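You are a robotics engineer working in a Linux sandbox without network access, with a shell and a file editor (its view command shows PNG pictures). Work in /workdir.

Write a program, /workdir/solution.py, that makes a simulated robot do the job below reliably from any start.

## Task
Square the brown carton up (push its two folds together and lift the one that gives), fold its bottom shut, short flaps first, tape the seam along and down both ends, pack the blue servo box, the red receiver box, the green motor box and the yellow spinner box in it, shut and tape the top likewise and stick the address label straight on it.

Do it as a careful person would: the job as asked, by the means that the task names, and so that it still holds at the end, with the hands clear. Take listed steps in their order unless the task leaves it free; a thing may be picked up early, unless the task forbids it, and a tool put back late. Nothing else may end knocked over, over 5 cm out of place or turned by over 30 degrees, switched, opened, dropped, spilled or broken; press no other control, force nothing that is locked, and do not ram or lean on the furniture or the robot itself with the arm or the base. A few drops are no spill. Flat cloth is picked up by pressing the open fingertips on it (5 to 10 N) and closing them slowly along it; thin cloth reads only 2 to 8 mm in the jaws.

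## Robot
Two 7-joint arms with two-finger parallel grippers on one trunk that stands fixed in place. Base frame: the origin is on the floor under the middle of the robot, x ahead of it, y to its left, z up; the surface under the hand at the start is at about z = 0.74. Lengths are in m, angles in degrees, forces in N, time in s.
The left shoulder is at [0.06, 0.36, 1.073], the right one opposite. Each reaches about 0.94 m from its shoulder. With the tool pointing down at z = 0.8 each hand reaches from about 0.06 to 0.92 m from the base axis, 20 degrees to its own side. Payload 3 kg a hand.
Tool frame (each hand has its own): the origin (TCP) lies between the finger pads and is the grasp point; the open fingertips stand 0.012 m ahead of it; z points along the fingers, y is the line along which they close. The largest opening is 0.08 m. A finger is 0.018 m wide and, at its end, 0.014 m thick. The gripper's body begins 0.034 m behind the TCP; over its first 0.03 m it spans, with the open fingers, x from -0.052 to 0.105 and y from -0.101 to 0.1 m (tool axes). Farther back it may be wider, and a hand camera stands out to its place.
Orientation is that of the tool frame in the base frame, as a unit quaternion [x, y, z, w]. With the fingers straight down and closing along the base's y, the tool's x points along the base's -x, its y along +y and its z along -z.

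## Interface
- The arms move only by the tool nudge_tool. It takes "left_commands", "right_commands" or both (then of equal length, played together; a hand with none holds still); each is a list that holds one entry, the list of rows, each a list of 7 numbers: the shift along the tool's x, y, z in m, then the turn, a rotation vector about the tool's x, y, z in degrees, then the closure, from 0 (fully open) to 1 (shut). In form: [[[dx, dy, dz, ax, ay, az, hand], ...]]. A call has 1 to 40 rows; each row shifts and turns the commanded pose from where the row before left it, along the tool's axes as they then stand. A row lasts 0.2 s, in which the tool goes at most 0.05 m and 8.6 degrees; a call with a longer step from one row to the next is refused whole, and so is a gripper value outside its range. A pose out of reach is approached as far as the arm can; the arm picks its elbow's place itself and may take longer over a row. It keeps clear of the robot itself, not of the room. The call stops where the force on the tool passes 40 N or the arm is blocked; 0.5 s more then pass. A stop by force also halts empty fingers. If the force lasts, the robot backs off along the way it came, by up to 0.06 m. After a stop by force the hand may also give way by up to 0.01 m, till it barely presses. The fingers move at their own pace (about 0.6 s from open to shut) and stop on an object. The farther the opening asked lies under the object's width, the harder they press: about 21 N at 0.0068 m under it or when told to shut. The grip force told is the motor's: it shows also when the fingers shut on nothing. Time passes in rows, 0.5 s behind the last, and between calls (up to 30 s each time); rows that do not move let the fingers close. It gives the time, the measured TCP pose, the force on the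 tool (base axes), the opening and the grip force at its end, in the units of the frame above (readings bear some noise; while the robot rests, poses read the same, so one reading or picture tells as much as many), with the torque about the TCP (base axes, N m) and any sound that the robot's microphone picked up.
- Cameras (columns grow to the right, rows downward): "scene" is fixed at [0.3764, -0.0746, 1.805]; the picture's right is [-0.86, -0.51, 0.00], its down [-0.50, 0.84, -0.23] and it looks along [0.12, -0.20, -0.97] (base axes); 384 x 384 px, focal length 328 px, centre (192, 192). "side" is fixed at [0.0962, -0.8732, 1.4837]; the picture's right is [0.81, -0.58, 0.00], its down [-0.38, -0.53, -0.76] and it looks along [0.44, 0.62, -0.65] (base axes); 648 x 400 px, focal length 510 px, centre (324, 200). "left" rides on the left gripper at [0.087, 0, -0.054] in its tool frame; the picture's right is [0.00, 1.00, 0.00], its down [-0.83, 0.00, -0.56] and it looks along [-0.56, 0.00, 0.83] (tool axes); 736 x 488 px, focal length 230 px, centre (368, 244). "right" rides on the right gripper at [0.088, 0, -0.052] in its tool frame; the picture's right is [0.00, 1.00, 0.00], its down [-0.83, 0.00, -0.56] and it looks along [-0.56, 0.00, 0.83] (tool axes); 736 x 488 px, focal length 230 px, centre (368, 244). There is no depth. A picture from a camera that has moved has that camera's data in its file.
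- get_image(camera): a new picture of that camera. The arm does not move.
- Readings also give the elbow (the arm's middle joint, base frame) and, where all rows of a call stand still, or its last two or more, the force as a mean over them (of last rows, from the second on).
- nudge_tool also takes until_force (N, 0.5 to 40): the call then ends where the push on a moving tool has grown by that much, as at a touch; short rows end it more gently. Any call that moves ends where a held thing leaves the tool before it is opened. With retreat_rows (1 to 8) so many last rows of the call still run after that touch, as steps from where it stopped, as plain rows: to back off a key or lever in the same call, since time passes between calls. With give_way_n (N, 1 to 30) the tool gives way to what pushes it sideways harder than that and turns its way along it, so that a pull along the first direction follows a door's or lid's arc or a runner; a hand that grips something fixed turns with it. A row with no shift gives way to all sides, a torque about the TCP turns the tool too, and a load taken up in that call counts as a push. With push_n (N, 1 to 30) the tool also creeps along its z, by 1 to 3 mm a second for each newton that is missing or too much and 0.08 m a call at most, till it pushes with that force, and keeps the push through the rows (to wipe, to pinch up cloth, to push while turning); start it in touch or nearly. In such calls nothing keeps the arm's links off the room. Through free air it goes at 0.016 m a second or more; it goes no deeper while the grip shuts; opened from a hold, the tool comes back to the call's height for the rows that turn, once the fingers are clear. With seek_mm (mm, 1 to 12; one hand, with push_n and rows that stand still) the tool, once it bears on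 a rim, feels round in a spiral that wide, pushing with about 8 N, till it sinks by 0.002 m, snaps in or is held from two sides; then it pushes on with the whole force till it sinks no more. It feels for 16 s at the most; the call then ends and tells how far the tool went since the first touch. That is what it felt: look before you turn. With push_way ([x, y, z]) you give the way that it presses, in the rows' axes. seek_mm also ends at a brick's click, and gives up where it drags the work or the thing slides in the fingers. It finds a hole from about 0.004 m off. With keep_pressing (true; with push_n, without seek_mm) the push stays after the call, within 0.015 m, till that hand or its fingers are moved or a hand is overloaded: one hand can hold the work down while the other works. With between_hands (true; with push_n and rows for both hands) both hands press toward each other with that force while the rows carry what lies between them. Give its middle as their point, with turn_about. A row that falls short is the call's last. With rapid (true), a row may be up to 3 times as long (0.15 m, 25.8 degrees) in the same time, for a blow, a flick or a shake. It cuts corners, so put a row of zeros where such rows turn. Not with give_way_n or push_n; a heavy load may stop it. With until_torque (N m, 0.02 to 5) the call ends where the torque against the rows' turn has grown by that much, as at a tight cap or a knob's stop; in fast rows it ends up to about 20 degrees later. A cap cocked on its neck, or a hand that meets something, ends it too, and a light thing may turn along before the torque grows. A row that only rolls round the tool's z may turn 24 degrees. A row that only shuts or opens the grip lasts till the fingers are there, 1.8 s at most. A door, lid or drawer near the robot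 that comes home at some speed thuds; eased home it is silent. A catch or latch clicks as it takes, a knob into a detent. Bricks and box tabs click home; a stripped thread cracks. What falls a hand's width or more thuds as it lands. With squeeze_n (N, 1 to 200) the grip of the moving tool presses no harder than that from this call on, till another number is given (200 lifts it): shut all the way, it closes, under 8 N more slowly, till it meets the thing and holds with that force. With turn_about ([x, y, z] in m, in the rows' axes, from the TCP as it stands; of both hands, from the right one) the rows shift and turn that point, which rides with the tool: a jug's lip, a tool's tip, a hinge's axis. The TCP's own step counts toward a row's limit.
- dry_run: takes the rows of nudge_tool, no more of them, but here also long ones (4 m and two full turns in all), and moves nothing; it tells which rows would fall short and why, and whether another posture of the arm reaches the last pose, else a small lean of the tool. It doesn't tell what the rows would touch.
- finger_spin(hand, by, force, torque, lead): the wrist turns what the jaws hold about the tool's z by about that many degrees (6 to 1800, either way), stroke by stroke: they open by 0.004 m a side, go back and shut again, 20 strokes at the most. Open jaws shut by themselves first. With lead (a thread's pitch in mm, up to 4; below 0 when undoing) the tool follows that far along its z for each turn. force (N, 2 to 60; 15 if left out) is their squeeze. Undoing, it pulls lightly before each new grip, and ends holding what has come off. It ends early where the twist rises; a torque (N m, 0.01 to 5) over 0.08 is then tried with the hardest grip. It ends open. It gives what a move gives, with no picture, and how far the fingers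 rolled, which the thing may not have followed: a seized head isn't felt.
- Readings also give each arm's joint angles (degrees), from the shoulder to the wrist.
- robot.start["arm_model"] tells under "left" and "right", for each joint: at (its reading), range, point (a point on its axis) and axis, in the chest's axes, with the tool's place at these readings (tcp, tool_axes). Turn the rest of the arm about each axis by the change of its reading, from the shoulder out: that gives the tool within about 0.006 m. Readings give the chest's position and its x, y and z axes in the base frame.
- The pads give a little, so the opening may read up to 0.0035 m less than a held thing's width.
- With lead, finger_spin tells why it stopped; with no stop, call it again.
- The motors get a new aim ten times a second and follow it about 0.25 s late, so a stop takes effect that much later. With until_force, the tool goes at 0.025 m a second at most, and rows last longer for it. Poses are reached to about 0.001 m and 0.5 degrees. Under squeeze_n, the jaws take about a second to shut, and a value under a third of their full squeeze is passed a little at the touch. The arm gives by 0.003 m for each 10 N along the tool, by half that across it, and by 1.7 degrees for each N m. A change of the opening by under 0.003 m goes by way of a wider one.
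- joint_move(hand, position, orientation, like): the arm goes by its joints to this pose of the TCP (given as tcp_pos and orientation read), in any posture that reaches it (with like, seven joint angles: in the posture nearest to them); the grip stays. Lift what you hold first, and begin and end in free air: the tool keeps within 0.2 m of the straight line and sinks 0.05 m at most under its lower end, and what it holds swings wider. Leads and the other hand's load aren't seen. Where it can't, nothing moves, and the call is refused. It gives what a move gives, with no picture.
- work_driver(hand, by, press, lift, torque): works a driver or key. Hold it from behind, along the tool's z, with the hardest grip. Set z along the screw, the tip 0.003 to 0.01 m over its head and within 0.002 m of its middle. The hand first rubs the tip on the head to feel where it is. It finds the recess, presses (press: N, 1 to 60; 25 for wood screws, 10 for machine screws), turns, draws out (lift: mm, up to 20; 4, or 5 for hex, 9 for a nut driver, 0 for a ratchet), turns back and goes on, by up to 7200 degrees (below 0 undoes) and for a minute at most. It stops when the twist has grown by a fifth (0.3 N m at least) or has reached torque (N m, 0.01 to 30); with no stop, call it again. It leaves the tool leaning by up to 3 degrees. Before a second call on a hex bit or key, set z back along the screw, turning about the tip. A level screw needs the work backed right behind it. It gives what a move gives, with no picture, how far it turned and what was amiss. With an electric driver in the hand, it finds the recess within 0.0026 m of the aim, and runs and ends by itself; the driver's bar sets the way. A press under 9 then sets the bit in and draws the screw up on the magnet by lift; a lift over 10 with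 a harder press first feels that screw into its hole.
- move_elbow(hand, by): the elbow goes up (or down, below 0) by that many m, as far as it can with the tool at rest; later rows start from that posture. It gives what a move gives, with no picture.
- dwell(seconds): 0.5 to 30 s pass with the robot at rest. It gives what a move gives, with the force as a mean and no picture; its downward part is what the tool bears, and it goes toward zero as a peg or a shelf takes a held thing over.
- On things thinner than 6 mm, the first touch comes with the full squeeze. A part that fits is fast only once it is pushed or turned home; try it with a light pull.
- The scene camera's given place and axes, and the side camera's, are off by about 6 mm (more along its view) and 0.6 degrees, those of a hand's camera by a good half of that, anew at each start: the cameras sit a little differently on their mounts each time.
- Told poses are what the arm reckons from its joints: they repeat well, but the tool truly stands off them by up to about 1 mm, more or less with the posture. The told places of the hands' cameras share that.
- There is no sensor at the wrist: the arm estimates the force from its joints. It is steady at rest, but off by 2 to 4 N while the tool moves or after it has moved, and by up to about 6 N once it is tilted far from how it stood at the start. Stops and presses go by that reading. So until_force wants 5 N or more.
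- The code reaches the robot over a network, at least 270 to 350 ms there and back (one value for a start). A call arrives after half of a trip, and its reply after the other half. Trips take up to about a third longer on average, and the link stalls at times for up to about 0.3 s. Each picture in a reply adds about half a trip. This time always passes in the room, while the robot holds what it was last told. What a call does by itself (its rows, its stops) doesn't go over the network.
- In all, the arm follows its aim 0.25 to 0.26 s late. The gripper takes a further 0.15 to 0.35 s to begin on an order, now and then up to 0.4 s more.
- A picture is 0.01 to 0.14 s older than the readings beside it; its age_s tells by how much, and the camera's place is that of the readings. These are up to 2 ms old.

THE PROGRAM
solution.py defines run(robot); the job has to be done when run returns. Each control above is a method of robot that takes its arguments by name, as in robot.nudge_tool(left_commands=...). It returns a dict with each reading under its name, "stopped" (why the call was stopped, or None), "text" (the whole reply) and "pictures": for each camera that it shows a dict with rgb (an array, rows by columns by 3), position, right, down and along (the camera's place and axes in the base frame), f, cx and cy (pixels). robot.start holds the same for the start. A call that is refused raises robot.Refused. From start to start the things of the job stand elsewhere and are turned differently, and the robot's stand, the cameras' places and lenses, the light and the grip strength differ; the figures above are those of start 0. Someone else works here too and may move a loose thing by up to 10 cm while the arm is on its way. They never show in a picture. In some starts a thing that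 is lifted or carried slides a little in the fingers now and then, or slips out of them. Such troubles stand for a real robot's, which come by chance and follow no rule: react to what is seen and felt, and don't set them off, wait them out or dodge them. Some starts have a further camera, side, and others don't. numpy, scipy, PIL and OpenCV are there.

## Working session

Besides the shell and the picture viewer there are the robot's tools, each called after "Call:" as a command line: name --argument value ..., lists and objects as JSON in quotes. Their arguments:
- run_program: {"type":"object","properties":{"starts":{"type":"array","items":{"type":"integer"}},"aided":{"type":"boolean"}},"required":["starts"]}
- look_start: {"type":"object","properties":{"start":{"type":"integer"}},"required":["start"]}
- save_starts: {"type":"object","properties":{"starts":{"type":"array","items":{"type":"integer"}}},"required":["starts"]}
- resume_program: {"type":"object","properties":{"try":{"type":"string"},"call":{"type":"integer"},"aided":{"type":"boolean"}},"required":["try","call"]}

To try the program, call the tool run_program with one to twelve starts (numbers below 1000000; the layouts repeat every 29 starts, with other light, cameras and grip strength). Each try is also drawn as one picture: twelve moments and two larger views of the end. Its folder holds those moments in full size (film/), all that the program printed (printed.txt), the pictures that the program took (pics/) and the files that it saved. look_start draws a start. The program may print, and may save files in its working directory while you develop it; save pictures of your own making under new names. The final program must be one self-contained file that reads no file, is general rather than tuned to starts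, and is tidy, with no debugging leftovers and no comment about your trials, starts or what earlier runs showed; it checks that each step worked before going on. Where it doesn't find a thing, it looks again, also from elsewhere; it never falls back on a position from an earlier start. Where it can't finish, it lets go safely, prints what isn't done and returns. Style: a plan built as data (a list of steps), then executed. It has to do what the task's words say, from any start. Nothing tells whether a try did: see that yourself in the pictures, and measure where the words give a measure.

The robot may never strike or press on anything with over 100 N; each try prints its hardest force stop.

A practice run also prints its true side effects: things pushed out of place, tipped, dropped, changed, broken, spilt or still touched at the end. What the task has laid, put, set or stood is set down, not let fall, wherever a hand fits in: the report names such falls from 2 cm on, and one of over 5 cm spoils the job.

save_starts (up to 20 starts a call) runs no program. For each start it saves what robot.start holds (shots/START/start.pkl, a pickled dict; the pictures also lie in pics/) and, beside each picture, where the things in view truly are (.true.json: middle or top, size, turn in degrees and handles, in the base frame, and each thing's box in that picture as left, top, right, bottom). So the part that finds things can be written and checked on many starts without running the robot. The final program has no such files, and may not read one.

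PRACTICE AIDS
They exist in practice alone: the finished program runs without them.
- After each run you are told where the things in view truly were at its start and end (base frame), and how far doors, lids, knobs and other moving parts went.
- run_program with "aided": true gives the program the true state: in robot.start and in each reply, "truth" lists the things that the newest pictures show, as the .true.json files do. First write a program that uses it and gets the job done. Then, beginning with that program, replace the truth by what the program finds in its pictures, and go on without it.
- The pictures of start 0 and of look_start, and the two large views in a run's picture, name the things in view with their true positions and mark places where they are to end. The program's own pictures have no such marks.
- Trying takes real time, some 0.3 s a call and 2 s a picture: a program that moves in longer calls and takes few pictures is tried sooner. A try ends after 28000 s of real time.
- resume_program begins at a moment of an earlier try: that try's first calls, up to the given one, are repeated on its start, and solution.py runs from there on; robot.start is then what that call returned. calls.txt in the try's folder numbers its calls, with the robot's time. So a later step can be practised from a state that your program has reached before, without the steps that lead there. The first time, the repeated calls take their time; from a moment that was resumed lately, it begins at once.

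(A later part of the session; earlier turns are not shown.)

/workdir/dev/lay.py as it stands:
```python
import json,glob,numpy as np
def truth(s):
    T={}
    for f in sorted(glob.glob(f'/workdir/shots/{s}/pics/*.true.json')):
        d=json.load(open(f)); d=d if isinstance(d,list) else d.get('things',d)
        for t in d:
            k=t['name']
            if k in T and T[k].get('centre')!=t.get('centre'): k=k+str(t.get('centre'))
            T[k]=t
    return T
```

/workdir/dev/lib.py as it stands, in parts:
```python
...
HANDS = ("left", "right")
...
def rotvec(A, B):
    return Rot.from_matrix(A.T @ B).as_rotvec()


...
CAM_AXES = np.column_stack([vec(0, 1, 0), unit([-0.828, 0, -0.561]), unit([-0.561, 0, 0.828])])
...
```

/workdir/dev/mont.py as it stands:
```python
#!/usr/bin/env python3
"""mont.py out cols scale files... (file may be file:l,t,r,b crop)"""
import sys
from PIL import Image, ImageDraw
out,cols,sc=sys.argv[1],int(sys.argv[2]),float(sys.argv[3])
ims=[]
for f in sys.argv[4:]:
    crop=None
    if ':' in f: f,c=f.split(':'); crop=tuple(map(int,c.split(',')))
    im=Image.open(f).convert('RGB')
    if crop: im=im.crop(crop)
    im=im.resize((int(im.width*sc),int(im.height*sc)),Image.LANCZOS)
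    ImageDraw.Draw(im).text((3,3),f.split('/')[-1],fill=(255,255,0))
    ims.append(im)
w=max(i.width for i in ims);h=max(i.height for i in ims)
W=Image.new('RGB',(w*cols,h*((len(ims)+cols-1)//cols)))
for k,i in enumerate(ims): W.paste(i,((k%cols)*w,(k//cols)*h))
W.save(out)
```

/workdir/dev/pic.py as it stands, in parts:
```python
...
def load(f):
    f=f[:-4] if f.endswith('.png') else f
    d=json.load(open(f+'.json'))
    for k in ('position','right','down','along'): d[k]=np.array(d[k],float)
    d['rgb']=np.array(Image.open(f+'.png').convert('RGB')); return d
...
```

Call:
resume_program --try "044_start10" --call 124 --aided true

```text
start 10: the program ran to its end; ended at 456 s after 20 calls; force stops 0; side effects: none; picture: runs/046_start10/film.png
truly, at the start (base frame, m): brown carton middle [0.538, -0.269, 0.742], turned -90.0 degrees; blue servo box middle [0.733, -0.023, 0.754], turned -156.0 degrees; brown carton inside top [0.494, -0.269, 0.818], turned -90.0 degrees; red receiver box middle [0.469, -0.076, 0.752], turned -161.0 degrees; green motor box middle [0.393, -0.022, 0.76], turned -1.0 degrees; yellow spinner box middle [0.595, -0.012, 0.758], turned 171.0 degrees; address label middle [0.743, -0.144, 0.815], turned -90.0 degrees; brown carton back bottom flap middle [0.449, -0.419, 0.751], turned to 0.0 degrees (shut 90.0, open 0.0); brown carton back wall middle [0.538, -0.419, 0.751], turned to 178.0 degrees (shut 90.0, open 0.0); brown carton back top flap middle [0.627, -0.419, 0.751], turned to 0.0 degrees (shut 90.0, open 0.0); grey sock middle [0.705, 0.126, 0.771], its own corners (two of the hem, then the upper outer ends) [[0.659, 0.146, 0.743], [0.695, 0.106, 0.754], [0.713, 0.134, 0.741], [0.73, 0.181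, 0.742]], the middle of its top edge [0.713, 0.139, 0.83], 22% lying open; red tape gun middle [0.582, -0.66, 0.769], turned 10.0 degrees; grey sock middle [0.561, 0.13, 0.769], its own corners (two of the hem, then the upper outer ends) [[0.535, 0.095, 0.745], [0.59, 0.147, 0.749], [0.548, 0.166, 0.75], [0.593, 0.171, 0.75]], the middle of its top edge [0.559, 0.091, 0.775], 21% lying open; brown carton front bottom flap middle [0.449, -0.269, 0.742], turned to 0.0 degrees (shut 90.0, open 0.0); brown carton left bottom flap middle [0.453, -0.239, 0.748], turned to 0.0 degrees (shut 90.0, open 0.0); brown carton left wall middle [0.538, -0.239, 0.748], turned to 2.0 degrees (shut 90.0, open 0.0)
truly, at the end (base frame, m): brown carton middle [0.572, -0.227, 0.866], turned -177.0 degrees; blue servo box middle [0.733, -0.023, 0.754], turned -156.0 degrees; brown carton inside top [0.576, -0.304, 0.911], turned -177.0 degrees; red receiver box middle [0.469, -0.076, 0.752], turned -161.0 degrees; green motor box middle [0.393, -0.022, 0.76], turned -1.0 degrees; yellow spinner box middle [0.595, -0.012, 0.758], turned 171.0 degrees; address label middle [0.586, -0.332, 0.919], turned 93.0 degrees; brown carton back bottom flap middle [0.571, -0.342, 0.917], turned to 90.2 degrees (shut 90.0, open 0.0); brown carton left bottom flap middle [0.641, -0.299, 0.911], turned to 93.4 degrees (shut 90.0, open 0.0); brown carton front bottom flap middle [0.574, -0.265, 0.917], turned to 90.3 degrees (shut 90.0, open 0.0); brown carton right bottom flap middle [0.504, -0.309, 0.911], turned to 92.8 degrees (shut 90.0, open 0.0); brown carton back wall middle [0.573, -0.381, 0.866], turned to 92.6 degrees (shut 90.0, open 0.0); brown carton left wall middle [0.679, -0.298,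 0.866], turned to 87.4 degrees (shut 90.0, open 0.0); brown carton right wall middle [0.466, -0.309, 0.866], turned to 87.4 degrees (shut 90.0, open 0.0); brown carton left top flap middle [0.679, -0.298, 0.782], turned to -0.0 degrees (shut 90.0, open 0.0); brown carton front top flap middle [0.572, -0.228, 0.778], turned to 1.1 degrees (shut 90.0, open 0.0)
truly, parts that move: brown carton back bottom flap turns from 90 (shut) to 0 (open) degrees: 0 at the start, 0 to 90.3 on the way, 90.2 at the end; brown carton back wall turns from 90 (shut) to 0 (open) degrees: 178 at the start, 92.5 to 178 on the way, 92.6 at the end; brown carton back top flap turns from 90 (shut) to 0 (open) degrees: 0 at the start, 0 to 1.1 on the way, 1 at the end; brown carton front bottom flap turns from 90 (shut) to 0 (open) degrees: 0 at the start, 0 to 90.4 on the way, 90.3 at the end; brown carton left bottom flap turns from 90 (shut) to 0 (open) degrees: 0 at the start, 0 to 93.5 on the way, 93.4 at the end; brown carton left wall turns from 90 (shut) to 0 (open) degrees: 2 at the start, 2 to 87.5 on the way, 87.4 at the end; brown carton right bottom flap turns from 90 (shut) to 0 (open) degrees: 92.8 at the start, 92.8 to 92.8 on the way, 92.8 at the end; brown carton left top flap turns from 90 (shut) to 0 (open) degrees: -0 at the start, -0 to -0 on the way, -0 at the end
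[1] t406 |R 637,-330,943 e-1,0,-3 F-0,2,-2 w0.2
[2] t410 |L 530,-208,983 e0,-0,1 F-3,-2,-2 w0.0
[3] t412 |L 536,-308,963 e1,0,0 F-5,-1,-2 w0.0
[4] t415 |L 538,-308,934 e2,0,4 F-6,-1,7 w0.0
     [([0.582, -0.332, 0.93], 93.0, 1, [0.919, 0.942])]
   T : C[0.571, -0.227, 0.866] y-177 t90 Bb=90 Bw=93 Fb=90 Lb=93 Lt=-0 Lw=87 Rb=93 Rt=-0 Rw=87 
[5] t417 |R 637,-330,943 e-1,0,-3 F2,2,-1 w12.2
     [([0.584, -0.332, 0.928], 93.0, 0, [0.919, 0.937])]
   T : C[0.571, -0.227, 0.866] y-177 t90 Bb=90 Bw=93 Fb=90 Lb=93 Lt=-0 Lw=87 Rb=93 Rt=-0 Rw=87 
[7] t419 |R 645,-330,945 e0,0,-3 F0,0,-1 w12.2
     [([0.585, -0.332, 0.926], 93.0, 0, [0.919, 0.933])]
   T : C[0.571, -0.227, 0.866] y-177 t90 Bb=90 Bw=93 Fb=90 Lb=93 Lt=-0 Lw=87 Rb=93 Rt=-0 Rw=87 
[8] t421 |R 651,-330,947 e-0,0,-3 F-1,1,-0 w12.2
     [([0.586, -0.332, 0.919], 93.0, 0, [0.919, 0.92])]
   T : C[0.571, -0.227, 0.866] y-177 t90 Bb=90 Bw=93 Fb=90 Lb=93 Lt=-0 Lw=87 Rb=93 Rt=-0 Rw=87 
[9] t422 |R 658,-329,949 e-0,1,-3 F-0,1,1 w12.2
     [([0.586, -0.332, 0.919], 93.0, 0, [0.919, 0.92])]
   T : C[0.571, -0.227, 0.866] y-177 t90 Bb=90 Bw=93 Fb=90 Lb=93 Lt=-0 Lw=87 Rb=93 Rt=-0 Rw=87 
[10] t424 |R 665,-329,951 e-0,0,-3 F-1,0,-0 w12.2
     [([0.586, -0.332, 0.919], 93.0, 0, [0.918, 0.92])]
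   T : C[0.571, -0.227, 0.866] y-177 t90 Bb=90 Bw=93 Fb=90 Lb=93 Lt=-0 Lw=87 Rb=93 Rt=-0 Rw=87 
[12] t427 |R 671,-328,1003 e-1,1,-2 F2,1,0 w12.2
     [([0.586, -0.332, 0.919], 93.0, 0, [0.918, 0.92])]
   T : C[0.571, -0.227, 0.866] y-177 t90 Bb=90 Bt=1 Bw=93 Fb=90 Lb=93 Lw=87 Rb=93 Rt=-0 Rw=87 
[14] t430 |R 550,-549,1096 e-0,1,-4 F2,1,0 w12.2
[16] t439 |L 602,-304,943 e1,1,0 F-4,-2,-3 w0.0
     [([0.586, -0.332, 0.919], 93.0, 0, [0.919, 0.919])]
   T : C[0.572, -0.227, 0.866] y-177 t90 Bb=90 Bt=1 Bw=93 Fb=90 Lb=93 Lt=-0 Lw=87 Rb=93 Rw=87 
[17] t444 |L 621,-304,982 e1,-0,-0 F-5,-1,-3 w0.0
     [([0.586, -0.332, 0.919], 93.0, 0, [0.919, 0.919])]
   T : C[0.572, -0.227, 0.866] y-177 t90 Bb=90 Bt=1 Bw=93 Fb=90 Lb=93 Lt=-0 Lw=87 Rb=93 Rw=87 
[18] t450 |L 451,-1,1100 e1,-1,0 F0,-0,-0 w0.0
[19] t456 |R 611,-333,1045 e-0,0,-3 F1,1,0 w80.0
     [([0.586, -0.332, 0.919], 93.0, 0, [0.919, 0.919])]
   T : C[0.572, -0.227, 0.866] y-177 t90 Bb=90 Bt=1 Bw=93 Fb=90 Lb=93 Lt=-0 Lw=87 Rb=93 Rw=87
```

```bash
cd /workdir; r=runs/046_start10/pics; python3 dev/mont.py /tmp/m.png 2 1.0 $(ls $r/*_right.png | tail -2)
```

```text
(no output)
```

View /tmp/m.png

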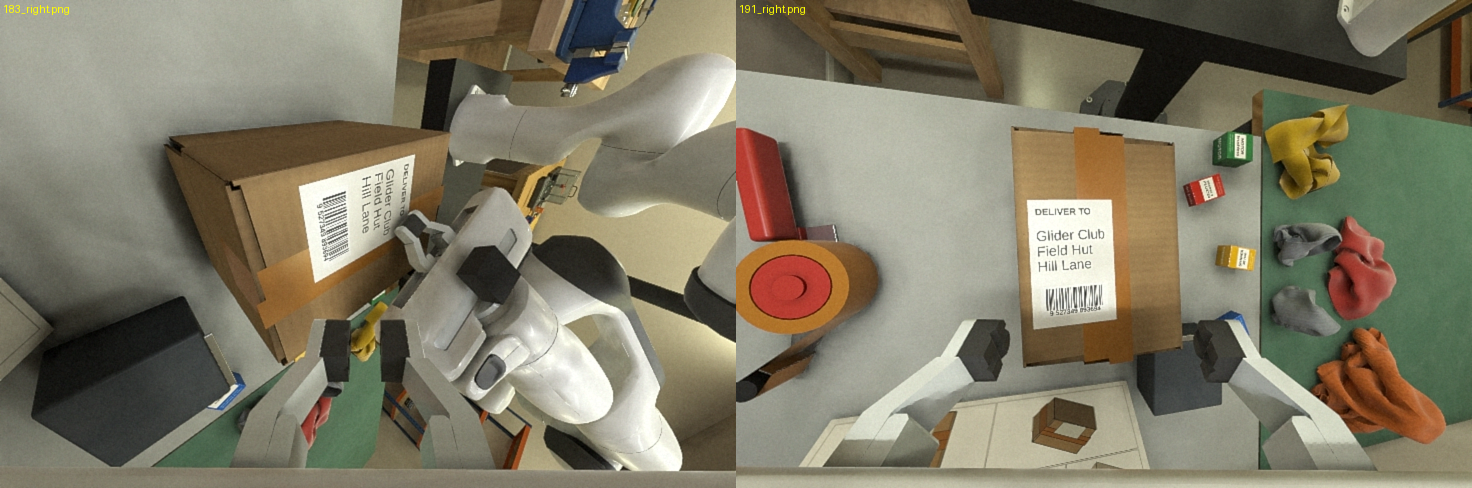

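```bash
cd /workdir/dev; python3 - <<'EOF'
from lib import *
import pickle
from lay import truth
np.set_printoptions(precision=4,suppress=True,linewidth=150)
ims=[]
for s in range(29):
    S=pickle.load(open(f'../shots/{s}/start.pkl','rb'))
    o=''
    for h in HANDS:
        p=S['pictures'][h]; R=Rot.from_quat(S[h+'_orientation']).as_matrix()
        C=R.T@np.column_stack([p['right'],p['down'],p['along']])
        o+=f" {R.T@(np.array(p['position'])-S[h+'_tcp_pos'])} {np.degrees(rotvec(CAM_AXES,C)).round(1)} f{p['f']:.0f} {p['rgb'].shape[:2]}"
    T=truth(s)
    if s<9: print(s,o,T['blue servo box']['foot_top_z'],list(S['pictures']))
    if s<12: ims.append(S['pictures']['right']['rgb'][-200:,160:576])
    assert T['blue servo box']['foot_top_z'][0]==0.74
print(S['pictures']['left'].keys())
cv2.imwrite('/tmp/m.png',np.vstack([np.hstack(ims[i:i+4]) for i in (0,4,8)])[...,::-1])
EOF
grep -v "^truly" ../runs/009_start10/printed.txt | cut -c1-170 | tail -32; grep -v "^truly" ../runs/017_start10/printed.txt | cut -c1-150 | head -24
```

```text
0  [ 0.0869 -0.     -0.0527] [ 0.  -0.1  0. ] f230 (488, 736) [ 0.0877  0.0003 -0.0516] [-0.  -0.1 -0. ] f230 (488, 736) [0.74, 0.768] ['scene', 'right', 'left', 'side']
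1  [ 0.0869  0.0001 -0.0527] [-0.   0.1 -0. ] f230 (488, 736) [ 0.0862 -0.0001 -0.0526] [-0.  0. -0.] f230 (488, 736) [0.74, 0.768] ['scene', 'right', 'left', 'side']
2  [ 0.0863 -0.0003 -0.0524] [-0.1 -0.   0. ] f230 (488, 736) [ 0.0868  0.0005 -0.0522] [-0.2 -0.1 -0. ] f230 (488, 736) [0.74, 0.768] ['scene', 'right', 'left', 'side']
3  [ 0.0868  0.0005 -0.0524] [-0.1  0.2  0. ] f230 (488, 736) [ 0.0866 -0.0004 -0.0526] [-0.1  0.1  0. ] f230 (488, 736) [0.74, 0.768] ['scene', 'right', 'left', 'side']
4  [ 0.0864  0.0004 -0.0527] [-0.2 -0.   0.1] f230 (488, 736) [ 0.0869 -0.0004 -0.0523] [-0.2  0.  -0. ] f230 (488, 736) [0.74, 0.768] ['scene', 'right', 'left', 'side']
5  [ 0.087  -0.0003 -0.0523] [-0.1  0.1 -0.1] f230 (488, 736) [ 0.086   0.0001 -0.0528] [ 0.  0. -0.] f230 (488, 736) [0.74, 0.768] ['scene', 'right', 'left', 'side']
6  [ 0.0863 -0.0002 -0.0527] [-0.2  0.1  0. ] f230 (488, 736) [ 0.087   0.0002 -0.0527] [-0.2  0.1 -0. ] f230 (488, 736) [0.74, 0.768] ['scene', 'right', 'left', 'side']
7  [ 0.0863 -0.0002 -0.0527] [-0.2 -0.   0. ] f230 (488, 736) [ 0.0871  0.0002 -0.0524] [-0.1 -0.   0. ] f230 (488, 736) [0.74, 0.768] ['scene', 'right', 'left', 'side']
8  [ 0.0862  0.0002 -0.0524] [-0.1  0.   0. ] f230 (488, 736) [ 0.0869  0.0001 -0.052 ] [-0.1  0.  -0. ] f230 (488, 736) [0.74, 0.768] ['scene', 'right', 'left', 'side']
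dict_keys(['position', 'right', 'down', 'along', 'f', 'cx', 'cy', 'age_s', 'rgb'])
[1] t3 |L 538,-142,873 e0,0,0 F-1,-0,2 w80.0 |R 538,-544,874 e-0,-0,-0 F0,1,0 w0.0
[2] t6 |L 539,-142,754 e1,1,0 F-3,-1,1 w0.0 |R 537,-543,755 e-1,0,0 F0,1,1 w0.0
[3] t8 |L 539,-153,754 e1,3,0 F-3,7,2 w0.0 |R 537,-531,755 e-1,-2,0 F0,-6,-1 w0.0
[4] t10 |R 537,-531,770 e-1,-2,0 F-0,-3,-1 w0.0
   T : C[0.538, -0.269, 0.746] y-90 t2 Bb=0 Bt=0 Bw=178 Fb=0 Ft=0 Lb=0 Lt=0 Lw=2 
[5] t11 |L 539,-154,754 e1,4,0 F-5,13,4 w0.0 |R 537,-531,771 e-1,-4,1 F-0,-8,-1 w0.0
   T : C[0.539, -0.269, 0.746] y-90 t3 Bb=0 Bt=0 Bw=178 Fb=0 Ft=0 Lb=0 Lt=0 Lw=2 
[6] t12 |L 539,-154,754 e1,6,0 F-4,15,4 w0.0 |R 536,-531,771 e-2,-7,1 F-1,-14,1 w0.0
   T : C[0.538, -0.269, 0.746] y-90 t3 Bb=0 Bt=0 Bw=178 Fb=0 Ft=0 Lb=0 Lt=0 Lw=2 
[7] t13 |L 540,-154,753 e2,8,-0 F-5,19,4 w0.0 |R 536,-531,771 e-2,-8,1 F0,-19,2 w0.0
   T : C[0.539, -0.269, 0.742] y-90 t0 Bb=0 Bt=0 Bw=172 Fb=0 Ft=0 Lb=0 Lt=0 Lw=8 
[8] t17 |L 540,-154,753 e2,3,-0 F-3,10,4 w0.0 |R 538,-511,830 e-1,-2,0 F-1,-6,1 w0.0
   T : C[0.54, -0.27, 0.742] y-90 t0 Bb=0 Bt=0 Bw=148 Fb=0 Ft=0 Lb=0 Lt=0 Lw=32 
[9]tilt t18 |L 539,-154,754 e1,2,-0 F-2,5,2 w0.0 |R 537,-511,830 e-1,-1,1 F-1,-5,1 w0.0
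[10]a45 t20 |R 538,-487,861 e-0,-1,1 F0,-4,1 w0.0
   T : C[0.538, -0.272, 0.742] y-90 t0 Bb=0 Bt=0 Bw=132 Fb=0 Ft=0 Lb=0 Lt=0 Lw=48 
[11]tilt t21 |L 538,-153,755 e0,0,0 F-4,2,4 w0.0 |R 538,-487,861 e-0,-1,1 F-2,-4,1 w0.0
[12]a60 t23 |R 537,-455,885 e-1,-0,0 F0,-1,-0 w0.0
   T : C[0.538, -0.272, 0.745] y-90 t2 Bb=0 Bt=0 Bw=115 Fb=0 Ft=0 Lb=0 Lt=0 Lw=65 
[13]tilt t24 |L 538,-154,755 e0,-0,0 F-4,1,2 w0.0 |R 537,-455,885 e-1,-1,1 F-0,-2,2 w0.0
[14]a75 t25 |R 537,-419,899 e-1,-0,-1 F0,-2,-1 w0.0
   T : C[0.538, -0.273, 0.746] y-90 t2 Bb=0 Bt=0 Bw=100 Fb=0 Ft=0 Lb=0 Lt=0 Lw=80 
[15]tilt t26 |L 538,-154,755 e0,-0,0 F-4,-0,3 w0.0 |R 537,-419,899 e-1,-0,-0 F0,-1,-1 w0.0
[16]a90 t28 |R 538,-379,905 e-1,0,0 F-1,-4,0 w0.0
   T : C[0.539, -0.305, 0.746] y-90 t0 Bb=0 Bt=0 Bw=74 Fb=0 Ft=0 Lb=0 Lt=0 Lw=106 
[19]back t32 |R 538,-458,899 e0,-4,14 F-6,-9,32 w0.0
   T : C[0.539, -0.299, 0.742] y-90 t0 Bb=0 Bt=0 Bw=109 Fb=0 Ft=0 Lb=0 Lt=0 Lw=71 
   T : C[0.539, -0.305, 0.746] y-90 t0 Bb=0 Bt=0 Bw=74 Ft=0 Lb=0 Lt=0 Lw=106 Rb=-0 Rt=-0 Rw=106 
[1] t30 |R 539,-374,903 e1,1,3 F-2,0,8 w0.0
   T : C[0.539, -0.306, 0.742] y-90 t0 Bb=0 Bt=0 Bw=74 Ft=0 Lb=0 Lt=0 Lw=106 Rb=-0 Rt=-0 Rw=106 
[2] t32 |R 539,-369,900 e1,2,5 F-2,-0,11 w0.0
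   T : C[0.539, -0.31, 0.743] y-90 t0 Bb=0 Bt=0 Bw=70 Ft=0 Lb=0 Lt=0 Lw=110 Rb=-0 Rt=-0 Rw=110 
[3] t37 |L 499,97,999 e-1,-3,-1 F-3,-2,-1 w0.0
   T : C[0.539, -0.311, 0.742] y-90 t0 Bb=0 Bt=0 Bw=70 Fb=0 Ft=0 Lb=0 Lw=110 Rb=-0 Rt=-0 Rw=110 
[5]120 t39 |R 539,-340,886 e1,4,4 F-1,2,9 w0.0
   T : C[0.539, -0.311, 0.742] y-90 t0 Bb=0 Bt=0 Bw=58 Fb=0 Ft=0 Lb=0 Lw=122 Rb=-0 Rt=-0 Rw=122 
[6]135 t41 |R 539,-314,866 e1,-1,6 F-2,-8,16 w0.0
   T : C[0.54, -0.313, 0.742] y-90 t0 Bb=0 Bt=0 Bw=45 Fb=0 Ft=0 Lb=0 Lw=135 Rb=-0 Rt=-0 Rw=135 
[7]148 t42 |R 542,-308,866 e4,-16,33 F-0,1,9 w12.0 STOP stopped in row 3 (right hand): the force on the tool passed its limit at 47 N (the readings ar
   T : C[0.538, -0.307, 0.742] y-90 t0 Bb=0 Bt=0 Bw=45 Fb=0 Ft=0 Lt=0 Lw=135 Rb=-0 Rt=-0 Rw=135 
[9]back t44 |R 542,-307,866 e3,35,-19 F-2,1,5 w0.2 STOP stopped in row 2 (right hand): the force on the tool passed its limit at 40 N (the readings ar
   T : C[0.541, -0.306, 0.742] y-90 t0 Bb=0 Bt=0 Bw=45 Fb=0 Ft=0 Lt=0 Lw=135 Rb=-0 Rt=-0 Rw=135 
[10]back t47 |R 537,-391,906 e-1,-1,-0 F-1,2,0 w0.0
   T : C[0.538, -0.312, 0.742] y-90 t0 Bb=0 Bt=0 Bw=79 Fb=0 Ft=0 Lb=0 Lw=101 Rb=-0 Rt=-0 Rw=101 
[11]back t50 |R 538,-471,901 e-1,-1,-1 F-2,2,1 w0.0
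   T : C[0.538, -0.312, 0.742] y-90 t0 Bb=0 Bt=0 Bw=92 Fb=0 Ft=0 Rb=-0 Rt=-0 Rw=88 
[12] t51 |R 537,-521,952 e-1,-0,0 F-1,2,-0 w0.0
   T : C[0.538, -0.312, 0.742] y-90 t0 Bb=0 Bt=0 Bw=92 Fb=0 Rb=-0 Rt=-0 Rw=88 
```

View /tmp/m.png

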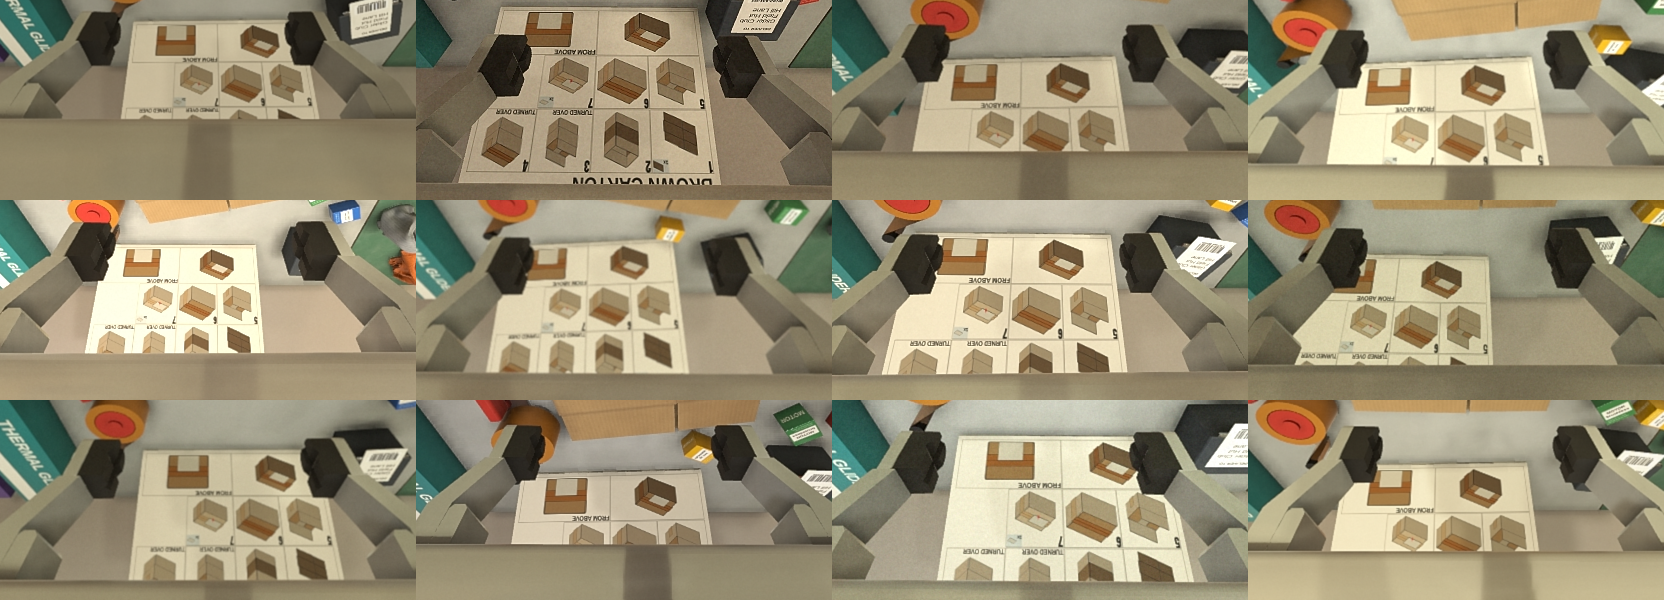

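```bash
cd /workdir; ls; ls dev; cat dev/lib.py; cat dev/mk.sh
```

```text
__pycache__
dev
pics
runs
shots
solution.py
start0
e1.py
e10.py
e11.py
e12.py
e13.py
e14.py
e15.py
e16.py
e17.py
e18.py
e19.py
e2.py
e20.py
e21.py
e22.py
e23.py
e24.py
e25.py
e3.py
e4.py
e5.py
e6.py
e7.py
e8.py
e8b.py
e9.py
lay.py
lib.py
map.py
mk.sh
mont.py
pic.py
import math, time
import numpy as np
import cv2
from scipy.spatial.transform import Rotation as Rot

X, Y, Z = np.eye(3)
HANDS = ("left", "right")


def vec(*a):
    return np.array(a, float)


def unit(v):
    v = np.asarray(v, float)
    return v / np.linalg.norm(v)


def turn(axis, deg):
    return Rot.from_rotvec(unit(axis) * math.radians(deg)).as_matrix()


def frame(z, x=None, y=None):
    z = unit(z)
    if x is not None:
        x = unit(np.asarray(x, float) - z * np.dot(x, z))
        return np.column_stack([x, np.cross(z, x), z])
    y = unit(np.asarray(y, float) - z * np.dot(y, z))
    return np.column_stack([np.cross(y, z), y, z])


DOWN = frame(-Z, y=Y)


def rotvec(A, B):
    return Rot.from_matrix(A.T @ B).as_rotvec()


class Bot:
    def __init__(self, robot):
        self.robot = robot
        self.last = robot.start
        self.grip = {h: (1.0 if robot.start[h + "_grasp_force"] > 5 else round(max(0.0, 1 - robot.start[h + "_width"] / 0.08), 2)) for h in HANDS}
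        self.cmd = {h: self.pose(h) for h in HANDS}
        self.n = 0

    def pose(self, h):
        return np.array(self.last[h + "_tcp_pos"], float), Rot.from_quat(self.last[h + "_orientation"]).as_matrix()

    def force(self, h):
        return np.array(self.last[h + "_contact_force"], float)

    def sync(self, *hs):
        for h in hs or HANDS:
            self.cmd[h] = self.pose(h)

    def note(self, tag="", hands=HANDS):
        r = self.last
        f = lambda v, k=1, d=0: ",".join(f"{x*k:.{d}f}" for x in v)
        s = f"[{self.n}]{tag} t{r['clock']:.0f}"
        for h in hands:
            p, R = self.pose(h)
            s += f" |{h[0].upper()} {f(p,1000)} e{f(p - self.cmd[h][0],1000)} F{f(self.force(h))} w{r[h+'_width']*1000:.1f}"
        if r.get("stopped"):
            s += " STOP " + str(r["stopped"])[:110]
        for l in r["text"].split("\n"):
            if "sound" in l.lower() or "heard" in l.lower() or "microphone" in l.lower():
                s += " SND " + l
        print(s[:230])

    def path(self, left=None, right=None, step=0.04, deg=7.0, tag="", **opt):
        """left/right: lists of waypoints (p, R[, grip]) of equal length."""
        ways = {h: w for h, w in zip(HANDS, (left, right)) if w}
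        count = len(next(iter(ways.values())))
        cur = {h: self.cmd[h] for h in ways}
        grip = dict(self.grip)
        seq = {h: [] for h in ways}
        for i in range(count):
            n = 1
            tgt = {}
            for h, w in ways.items():
                p = cur[h][0] if w[i][0] is None else np.asarray(w[i][0], float)
                R = cur[h][1] if w[i][1] is None else w[i][1]
                if len(w[i]) > 2 and w[i][2] is not None:
                    grip[h] = w[i][2]
                tgt[h] = (p, R)
                n = max(n, math.ceil(np.linalg.norm(p - cur[h][0]) / step - 1e-6),
                        math.ceil(np.degrees(np.linalg.norm(rotvec(cur[h][1], R))) / deg - 1e-6))
            for h in ways:
                (p0, R0), (p1, R1) = cur[h], tgt[h]
                rv = rotvec(R0, R1)
                for k in range(1, n + 1):
                    seq[h].append((p0 + (p1 - p0) * k / n, R0 @ Rot.from_rotvec(rv * k / n).as_matrix(), grip[h]))
                cur[h] = tgt[h]
        total = len(next(iter(seq.values())))
        calls = math.ceil(total / 40)
        size = math.ceil(total / calls)
        for a in range(0, total, size):
            args = {}
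            for h in ways:
                p0, R0 = self.cmd[h]
                rows = []
                for p, R, g in seq[h][a:a + size]:
                    rows.append([*map(float, R0.T @ (p - p0)), *map(float, np.degrees(rotvec(R0, R))), float(g)])
                    p0, R0 = p, R
                args[h + "_commands"] = [rows]
                self.cmd[h] = (p0, R0)
                self.grip[h] = g
            self.last = self.robot.nudge_tool(**args, **opt)
            self.n += 1
            self.note(tag, ways)
            short = [l for l in self.last["text"].split("\n") if "out of reach" in l]
            if short:
                print("   SHORT", short)
            if self.last.get("stopped") or short:
                self.sync(*ways)
                return False
        return True

    def go(self, h, p=None, R=None, g=None, **opt):
        return self.path(**{h: [(p, R, g)]}, **opt)

    def look(self, cam):
        r = self.robot.get_image(camera=cam)
        self.n += 1
        self.truth = r.get("truth")
        return r["pictures"][cam]


CAM_AT = vec(0.087, 0, -0.054)
CAM_AXES = np.column_stack([vec(0, 1, 0), unit([-0.828, 0, -0.561]), unit([-0.561, 0, 0.828])])


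def view(eye, target, right):
    """Tool pose that puts the hand camera at eye, looking at target, picture's right along right."""
    eye = np.asarray(eye, float)
    C = frame(np.asarray(target) - eye, x=right)
    R = C @ CAM_AXES.T
    return eye - R @ CAM_AT, R


class Arm:
    """Kinematics of one arm, from the model that the robot gives."""

    def __init__(self, start, hand):
        m = start["arm_model"][hand]
        chest = np.array(start["chest axes"], float).T
        origin = np.array(start["chest position"], float)
        self.at = np.radians(m["at"])
        self.low, self.high = np.radians(m["range"]).T
        self.points = np.array(m["point"]) @ chest.T + origin
        self.axes = np.array([unit(chest @ a) for a in m["axis"]])
        self.tcp = chest @ m["tcp"] + origin
        self.tool = Rot.from_matrix(chest @ np.array(m["tool_axes"]).T).as_matrix()
        self.cross = [np.cross(np.eye(3), a) for a in self.axes]

    def forward(self, q):
        R, t = np.eye(3), np.zeros(3)
        points, axes = np.empty((7, 3)), np.empty((7, 3))
        for i, d in enumerate(q - self.at):
            points[i], axes[i] = R @ self.points[i] + t, R @ self.axes[i]
            K = self.cross[i]
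            S = np.eye(3) + math.sin(d) * K + (1 - math.cos(d)) * K @ K
            t = t + R @ (self.points[i] - S @ self.points[i])
            R = R @ S
        return R @ self.tcp + t, R @ self.tool, points, axes

    def solve(self, p, R, q, rounds=60, margin=0.03):
        q = np.array(q, float)
        for _ in range(rounds):
            tp, tR, points, axes = self.forward(q)
            e = np.concatenate([p - tp, 0.3 * (tR @ rotvec(tR, R))])
            if np.linalg.norm(e) < 3e-4:
                break
            J = np.vstack([np.cross(axes, tp - points).T, 0.3 * axes.T])
            free = np.ones(7)
            for _ in range(3):
                Jf = J * free
                dq = Jf.T @ np.linalg.solve(Jf @ Jf.T + 1e-4 * np.eye(6), e)
                stuck = ((q <= self.low + margin + 1e-9) & (dq < 0)) | ((q >= self.high - margin - 1e-9) & (dq > 0))
                if not stuck.any():
                    break
                free[stuck] = 0
            q = np.clip(q + dq * min(1, 0.3 / (np.abs(dq).max() + 1e-9)), self.low + margin, self.high - margin)
        return q, float(np.linalg.norm(e))


def tell(b, tag="", truth=None, gun=False):
    T = truth if truth is not None else b.last.get("truth")
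    if not T:
        return
    if isinstance(T, dict):
        T = T.get("things", list(T.values()))
    s = "   T " + tag + ": "
    for t in sorted(T, key=lambda t: t["name"]):
        n = t["name"]
        if n == "brown carton":
            s += f"C{t['centre']} y{t['yaw']:.0f} t{t['tilt']} "
        elif n.startswith("brown carton") and "now" in t:
            w = n.split()[2:]
            s += "".join(x[0].upper() if i == 0 else x[0] for i, x in enumerate(w[:2])) + f"={t['now']:.0f} "
        elif "gun" in n or "tape" in n:
            s += f"G{t.get('centre')} y{t.get('yaw')} t{t.get('tilt')} " if gun else ""
    print(s)

TABLE = 0.74


def thing(T, name):
    for t in T or []:
        if t["name"] == name:
            return t


GRASP = vec(-0.187, 0.033, -0.004)


def gun_axes(t, al):
    a = math.radians(al)
    u = -math.cos(a) * t - math.sin(a) * Z
    v = -math.sin(a) * t + math.cos(a) * Z
    return np.column_stack([u, v, np.cross(u, v)])


def gun_tool(roller, M, gam=0):
    g = math.radians(gam)
    return roller + M @ GRASP, M @ frame(vec(math.sin(g), 0, -math.cos(g)), y=Y)


def rest(b, s=0.6, tag='', hands=HANDS):
    b.last = b.robot.dwell(seconds=s); b.n += 1
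    b.note(tag + ' dwell', hands)
    print('    torque', [b.last[h + '_ft_torque'] for h in hands], 'grip', [b.last[h + '_grasp_force'] for h in hands])


def now(b, name):
    t = thing(b.last.get("truth"), "brown carton " + name)
    return None if t is None else t["now"]


def tip(point, n, R):
    """TCP pose at which the shut fingertips just touch, at point, a face that they push along n."""
    m = np.abs(R.T @ n)
    return point - 0.012 * R[:, 2] - n * (0.008 * m[0] + 0.014 * m[1]), R


def spit(mid, a, half, beta, roll):
    """Both hands' poses on an axis a (toward the left hand); roll 0: cameras toward the robot, 90: up."""
    back = np.cross(Z, a)
    out = []
    for s in (1, -1):
        n = -s * a
        R = frame(n, x=turn(a, roll) @ back)
        R = turn(np.cross(Z, n), beta) @ R
        out.append(tip(mid + s * a * half, n, R))
    return out


def both(b, seq, g=None, **k):
    ok = b.path(left=[tuple(s[0]) + (g,) for s in seq], right=[tuple(s[1]) + (g,) for s in seq], **k)
    tell(b)
    return ok


def joints(b):
    print("    qL", b.last["left_joint angles"], "qR", b.last["right_joint angles"])


def true_carton(b, look=None):
    """centre, length direction (truth)."""
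    if look:
        b.look(look); T = b.truth
    else:
        T = b.last['truth']
    f = thing(T, 'brown carton')
    bk = thing(T, 'brown carton back wall')
    t = turn(Z, f['yaw']) @ X
    if bk:
        return (np.array(f['centre']) + bk['centre']) / 2, t
    ins = thing(T, 'brown carton inside')
    a = np.cross(Z, t); a = a * np.sign(a @ (np.array(ins['top']) - f['centre']))
    return np.array(f['centre']) + a * 0.0768, t


def flap_touch(c, n, half, rise, phi, r, R, inward=True, gap=0.0):
    f = math.radians(phi)
    d = Z * math.cos(f) + n * math.sin(f)
    o = (Z * math.sin(f) - n * math.cos(f)) * (1 if inward else -1)
    hinge = c - n * half + Z * rise + o * (0.002 + gap)
    p, _ = tip(hinge + d * r, -o, R)
    edge = R.T @ (hinge + d * 0.075 - p)
    if edge[2] < 0.012:
        w = unit((R.T @ -o) * (1, 1, 0))
        p = p - R @ w * max(0.0, 0.008 * abs(w[0]) + 0.014 * abs(w[1]) - edge @ w)
    return p, R


def lean(n, tilt, x):
    return turn(np.cross(Z, n), -tilt) @ frame(-Z, x=x)


def up(pair, dz):
    return [(p + Z * dz, R) for p, R in pair]


SHOULDER = {"left": vec(0.06, 0.36, 1.073), "right": vec(0.06, -0.36, 1.073)}


def split(h, p, R):
    """Swing (rotation vector) and twist (degrees, on the side that the wrist can take) of an orientation."""
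    axis = np.cross(-Z, R[:, 2])
    s = np.linalg.norm(axis)
    swing = axis / s * math.atan2(s, -R[2, 2]) if s > 1e-9 else np.zeros(3)
    T = Rot.from_rotvec(-swing).as_matrix() @ R @ DOWN.T
    d = p - 0.21 * R[:, 2] - SHOULDER[h]
    mid = math.degrees(math.atan2(d[1], d[0])) + 45
    return swing, mid + (math.degrees(math.atan2(T[1, 0], T[0, 0])) - mid + 180) % 360 - 180


def blend(h, a, b, n=8):
    (sa, ta), (sb, tb) = split(h, *a), split(h, *b)
    return [(a[0] + (b[0] - a[0]) * k, Rot.from_rotvec(sa + (sb - sa) * k).as_matrix() @ turn(Z, ta + (tb - ta) * k) @ DOWN)
            for k in np.linspace(0, 1, n + 1)[1:]]


def travel(b, g=None, high=1.0, **to):
    ways = {}
    for h, (p, R) in to.items():
        p0, R0 = b.cmd[h]
        a = (vec(p0[0], p0[1], max(p0[2], high)), R0)
        e = (vec(p[0], p[1], max(p[2], high)), R)
        ways[h] = [w + (g,) for w in [a] + blend(h, a, e) + [(p, R)]]
    return b.path(**ways, deg=8.4, step=0.048)


def stretch(h, p, R):
    d = p - 0.2104 * R[:, 2] - SHOULDER[h]
    par = d @ R[:, 2]
    return math.hypot(par, math.sqrt(max(d @ d - par * par, 0)) - 0.088)
#!/bin/bash
cd /workdir/dev; cat lib.py "$@" > ../solution.py; python3 -m py_compile ../solution.py
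```

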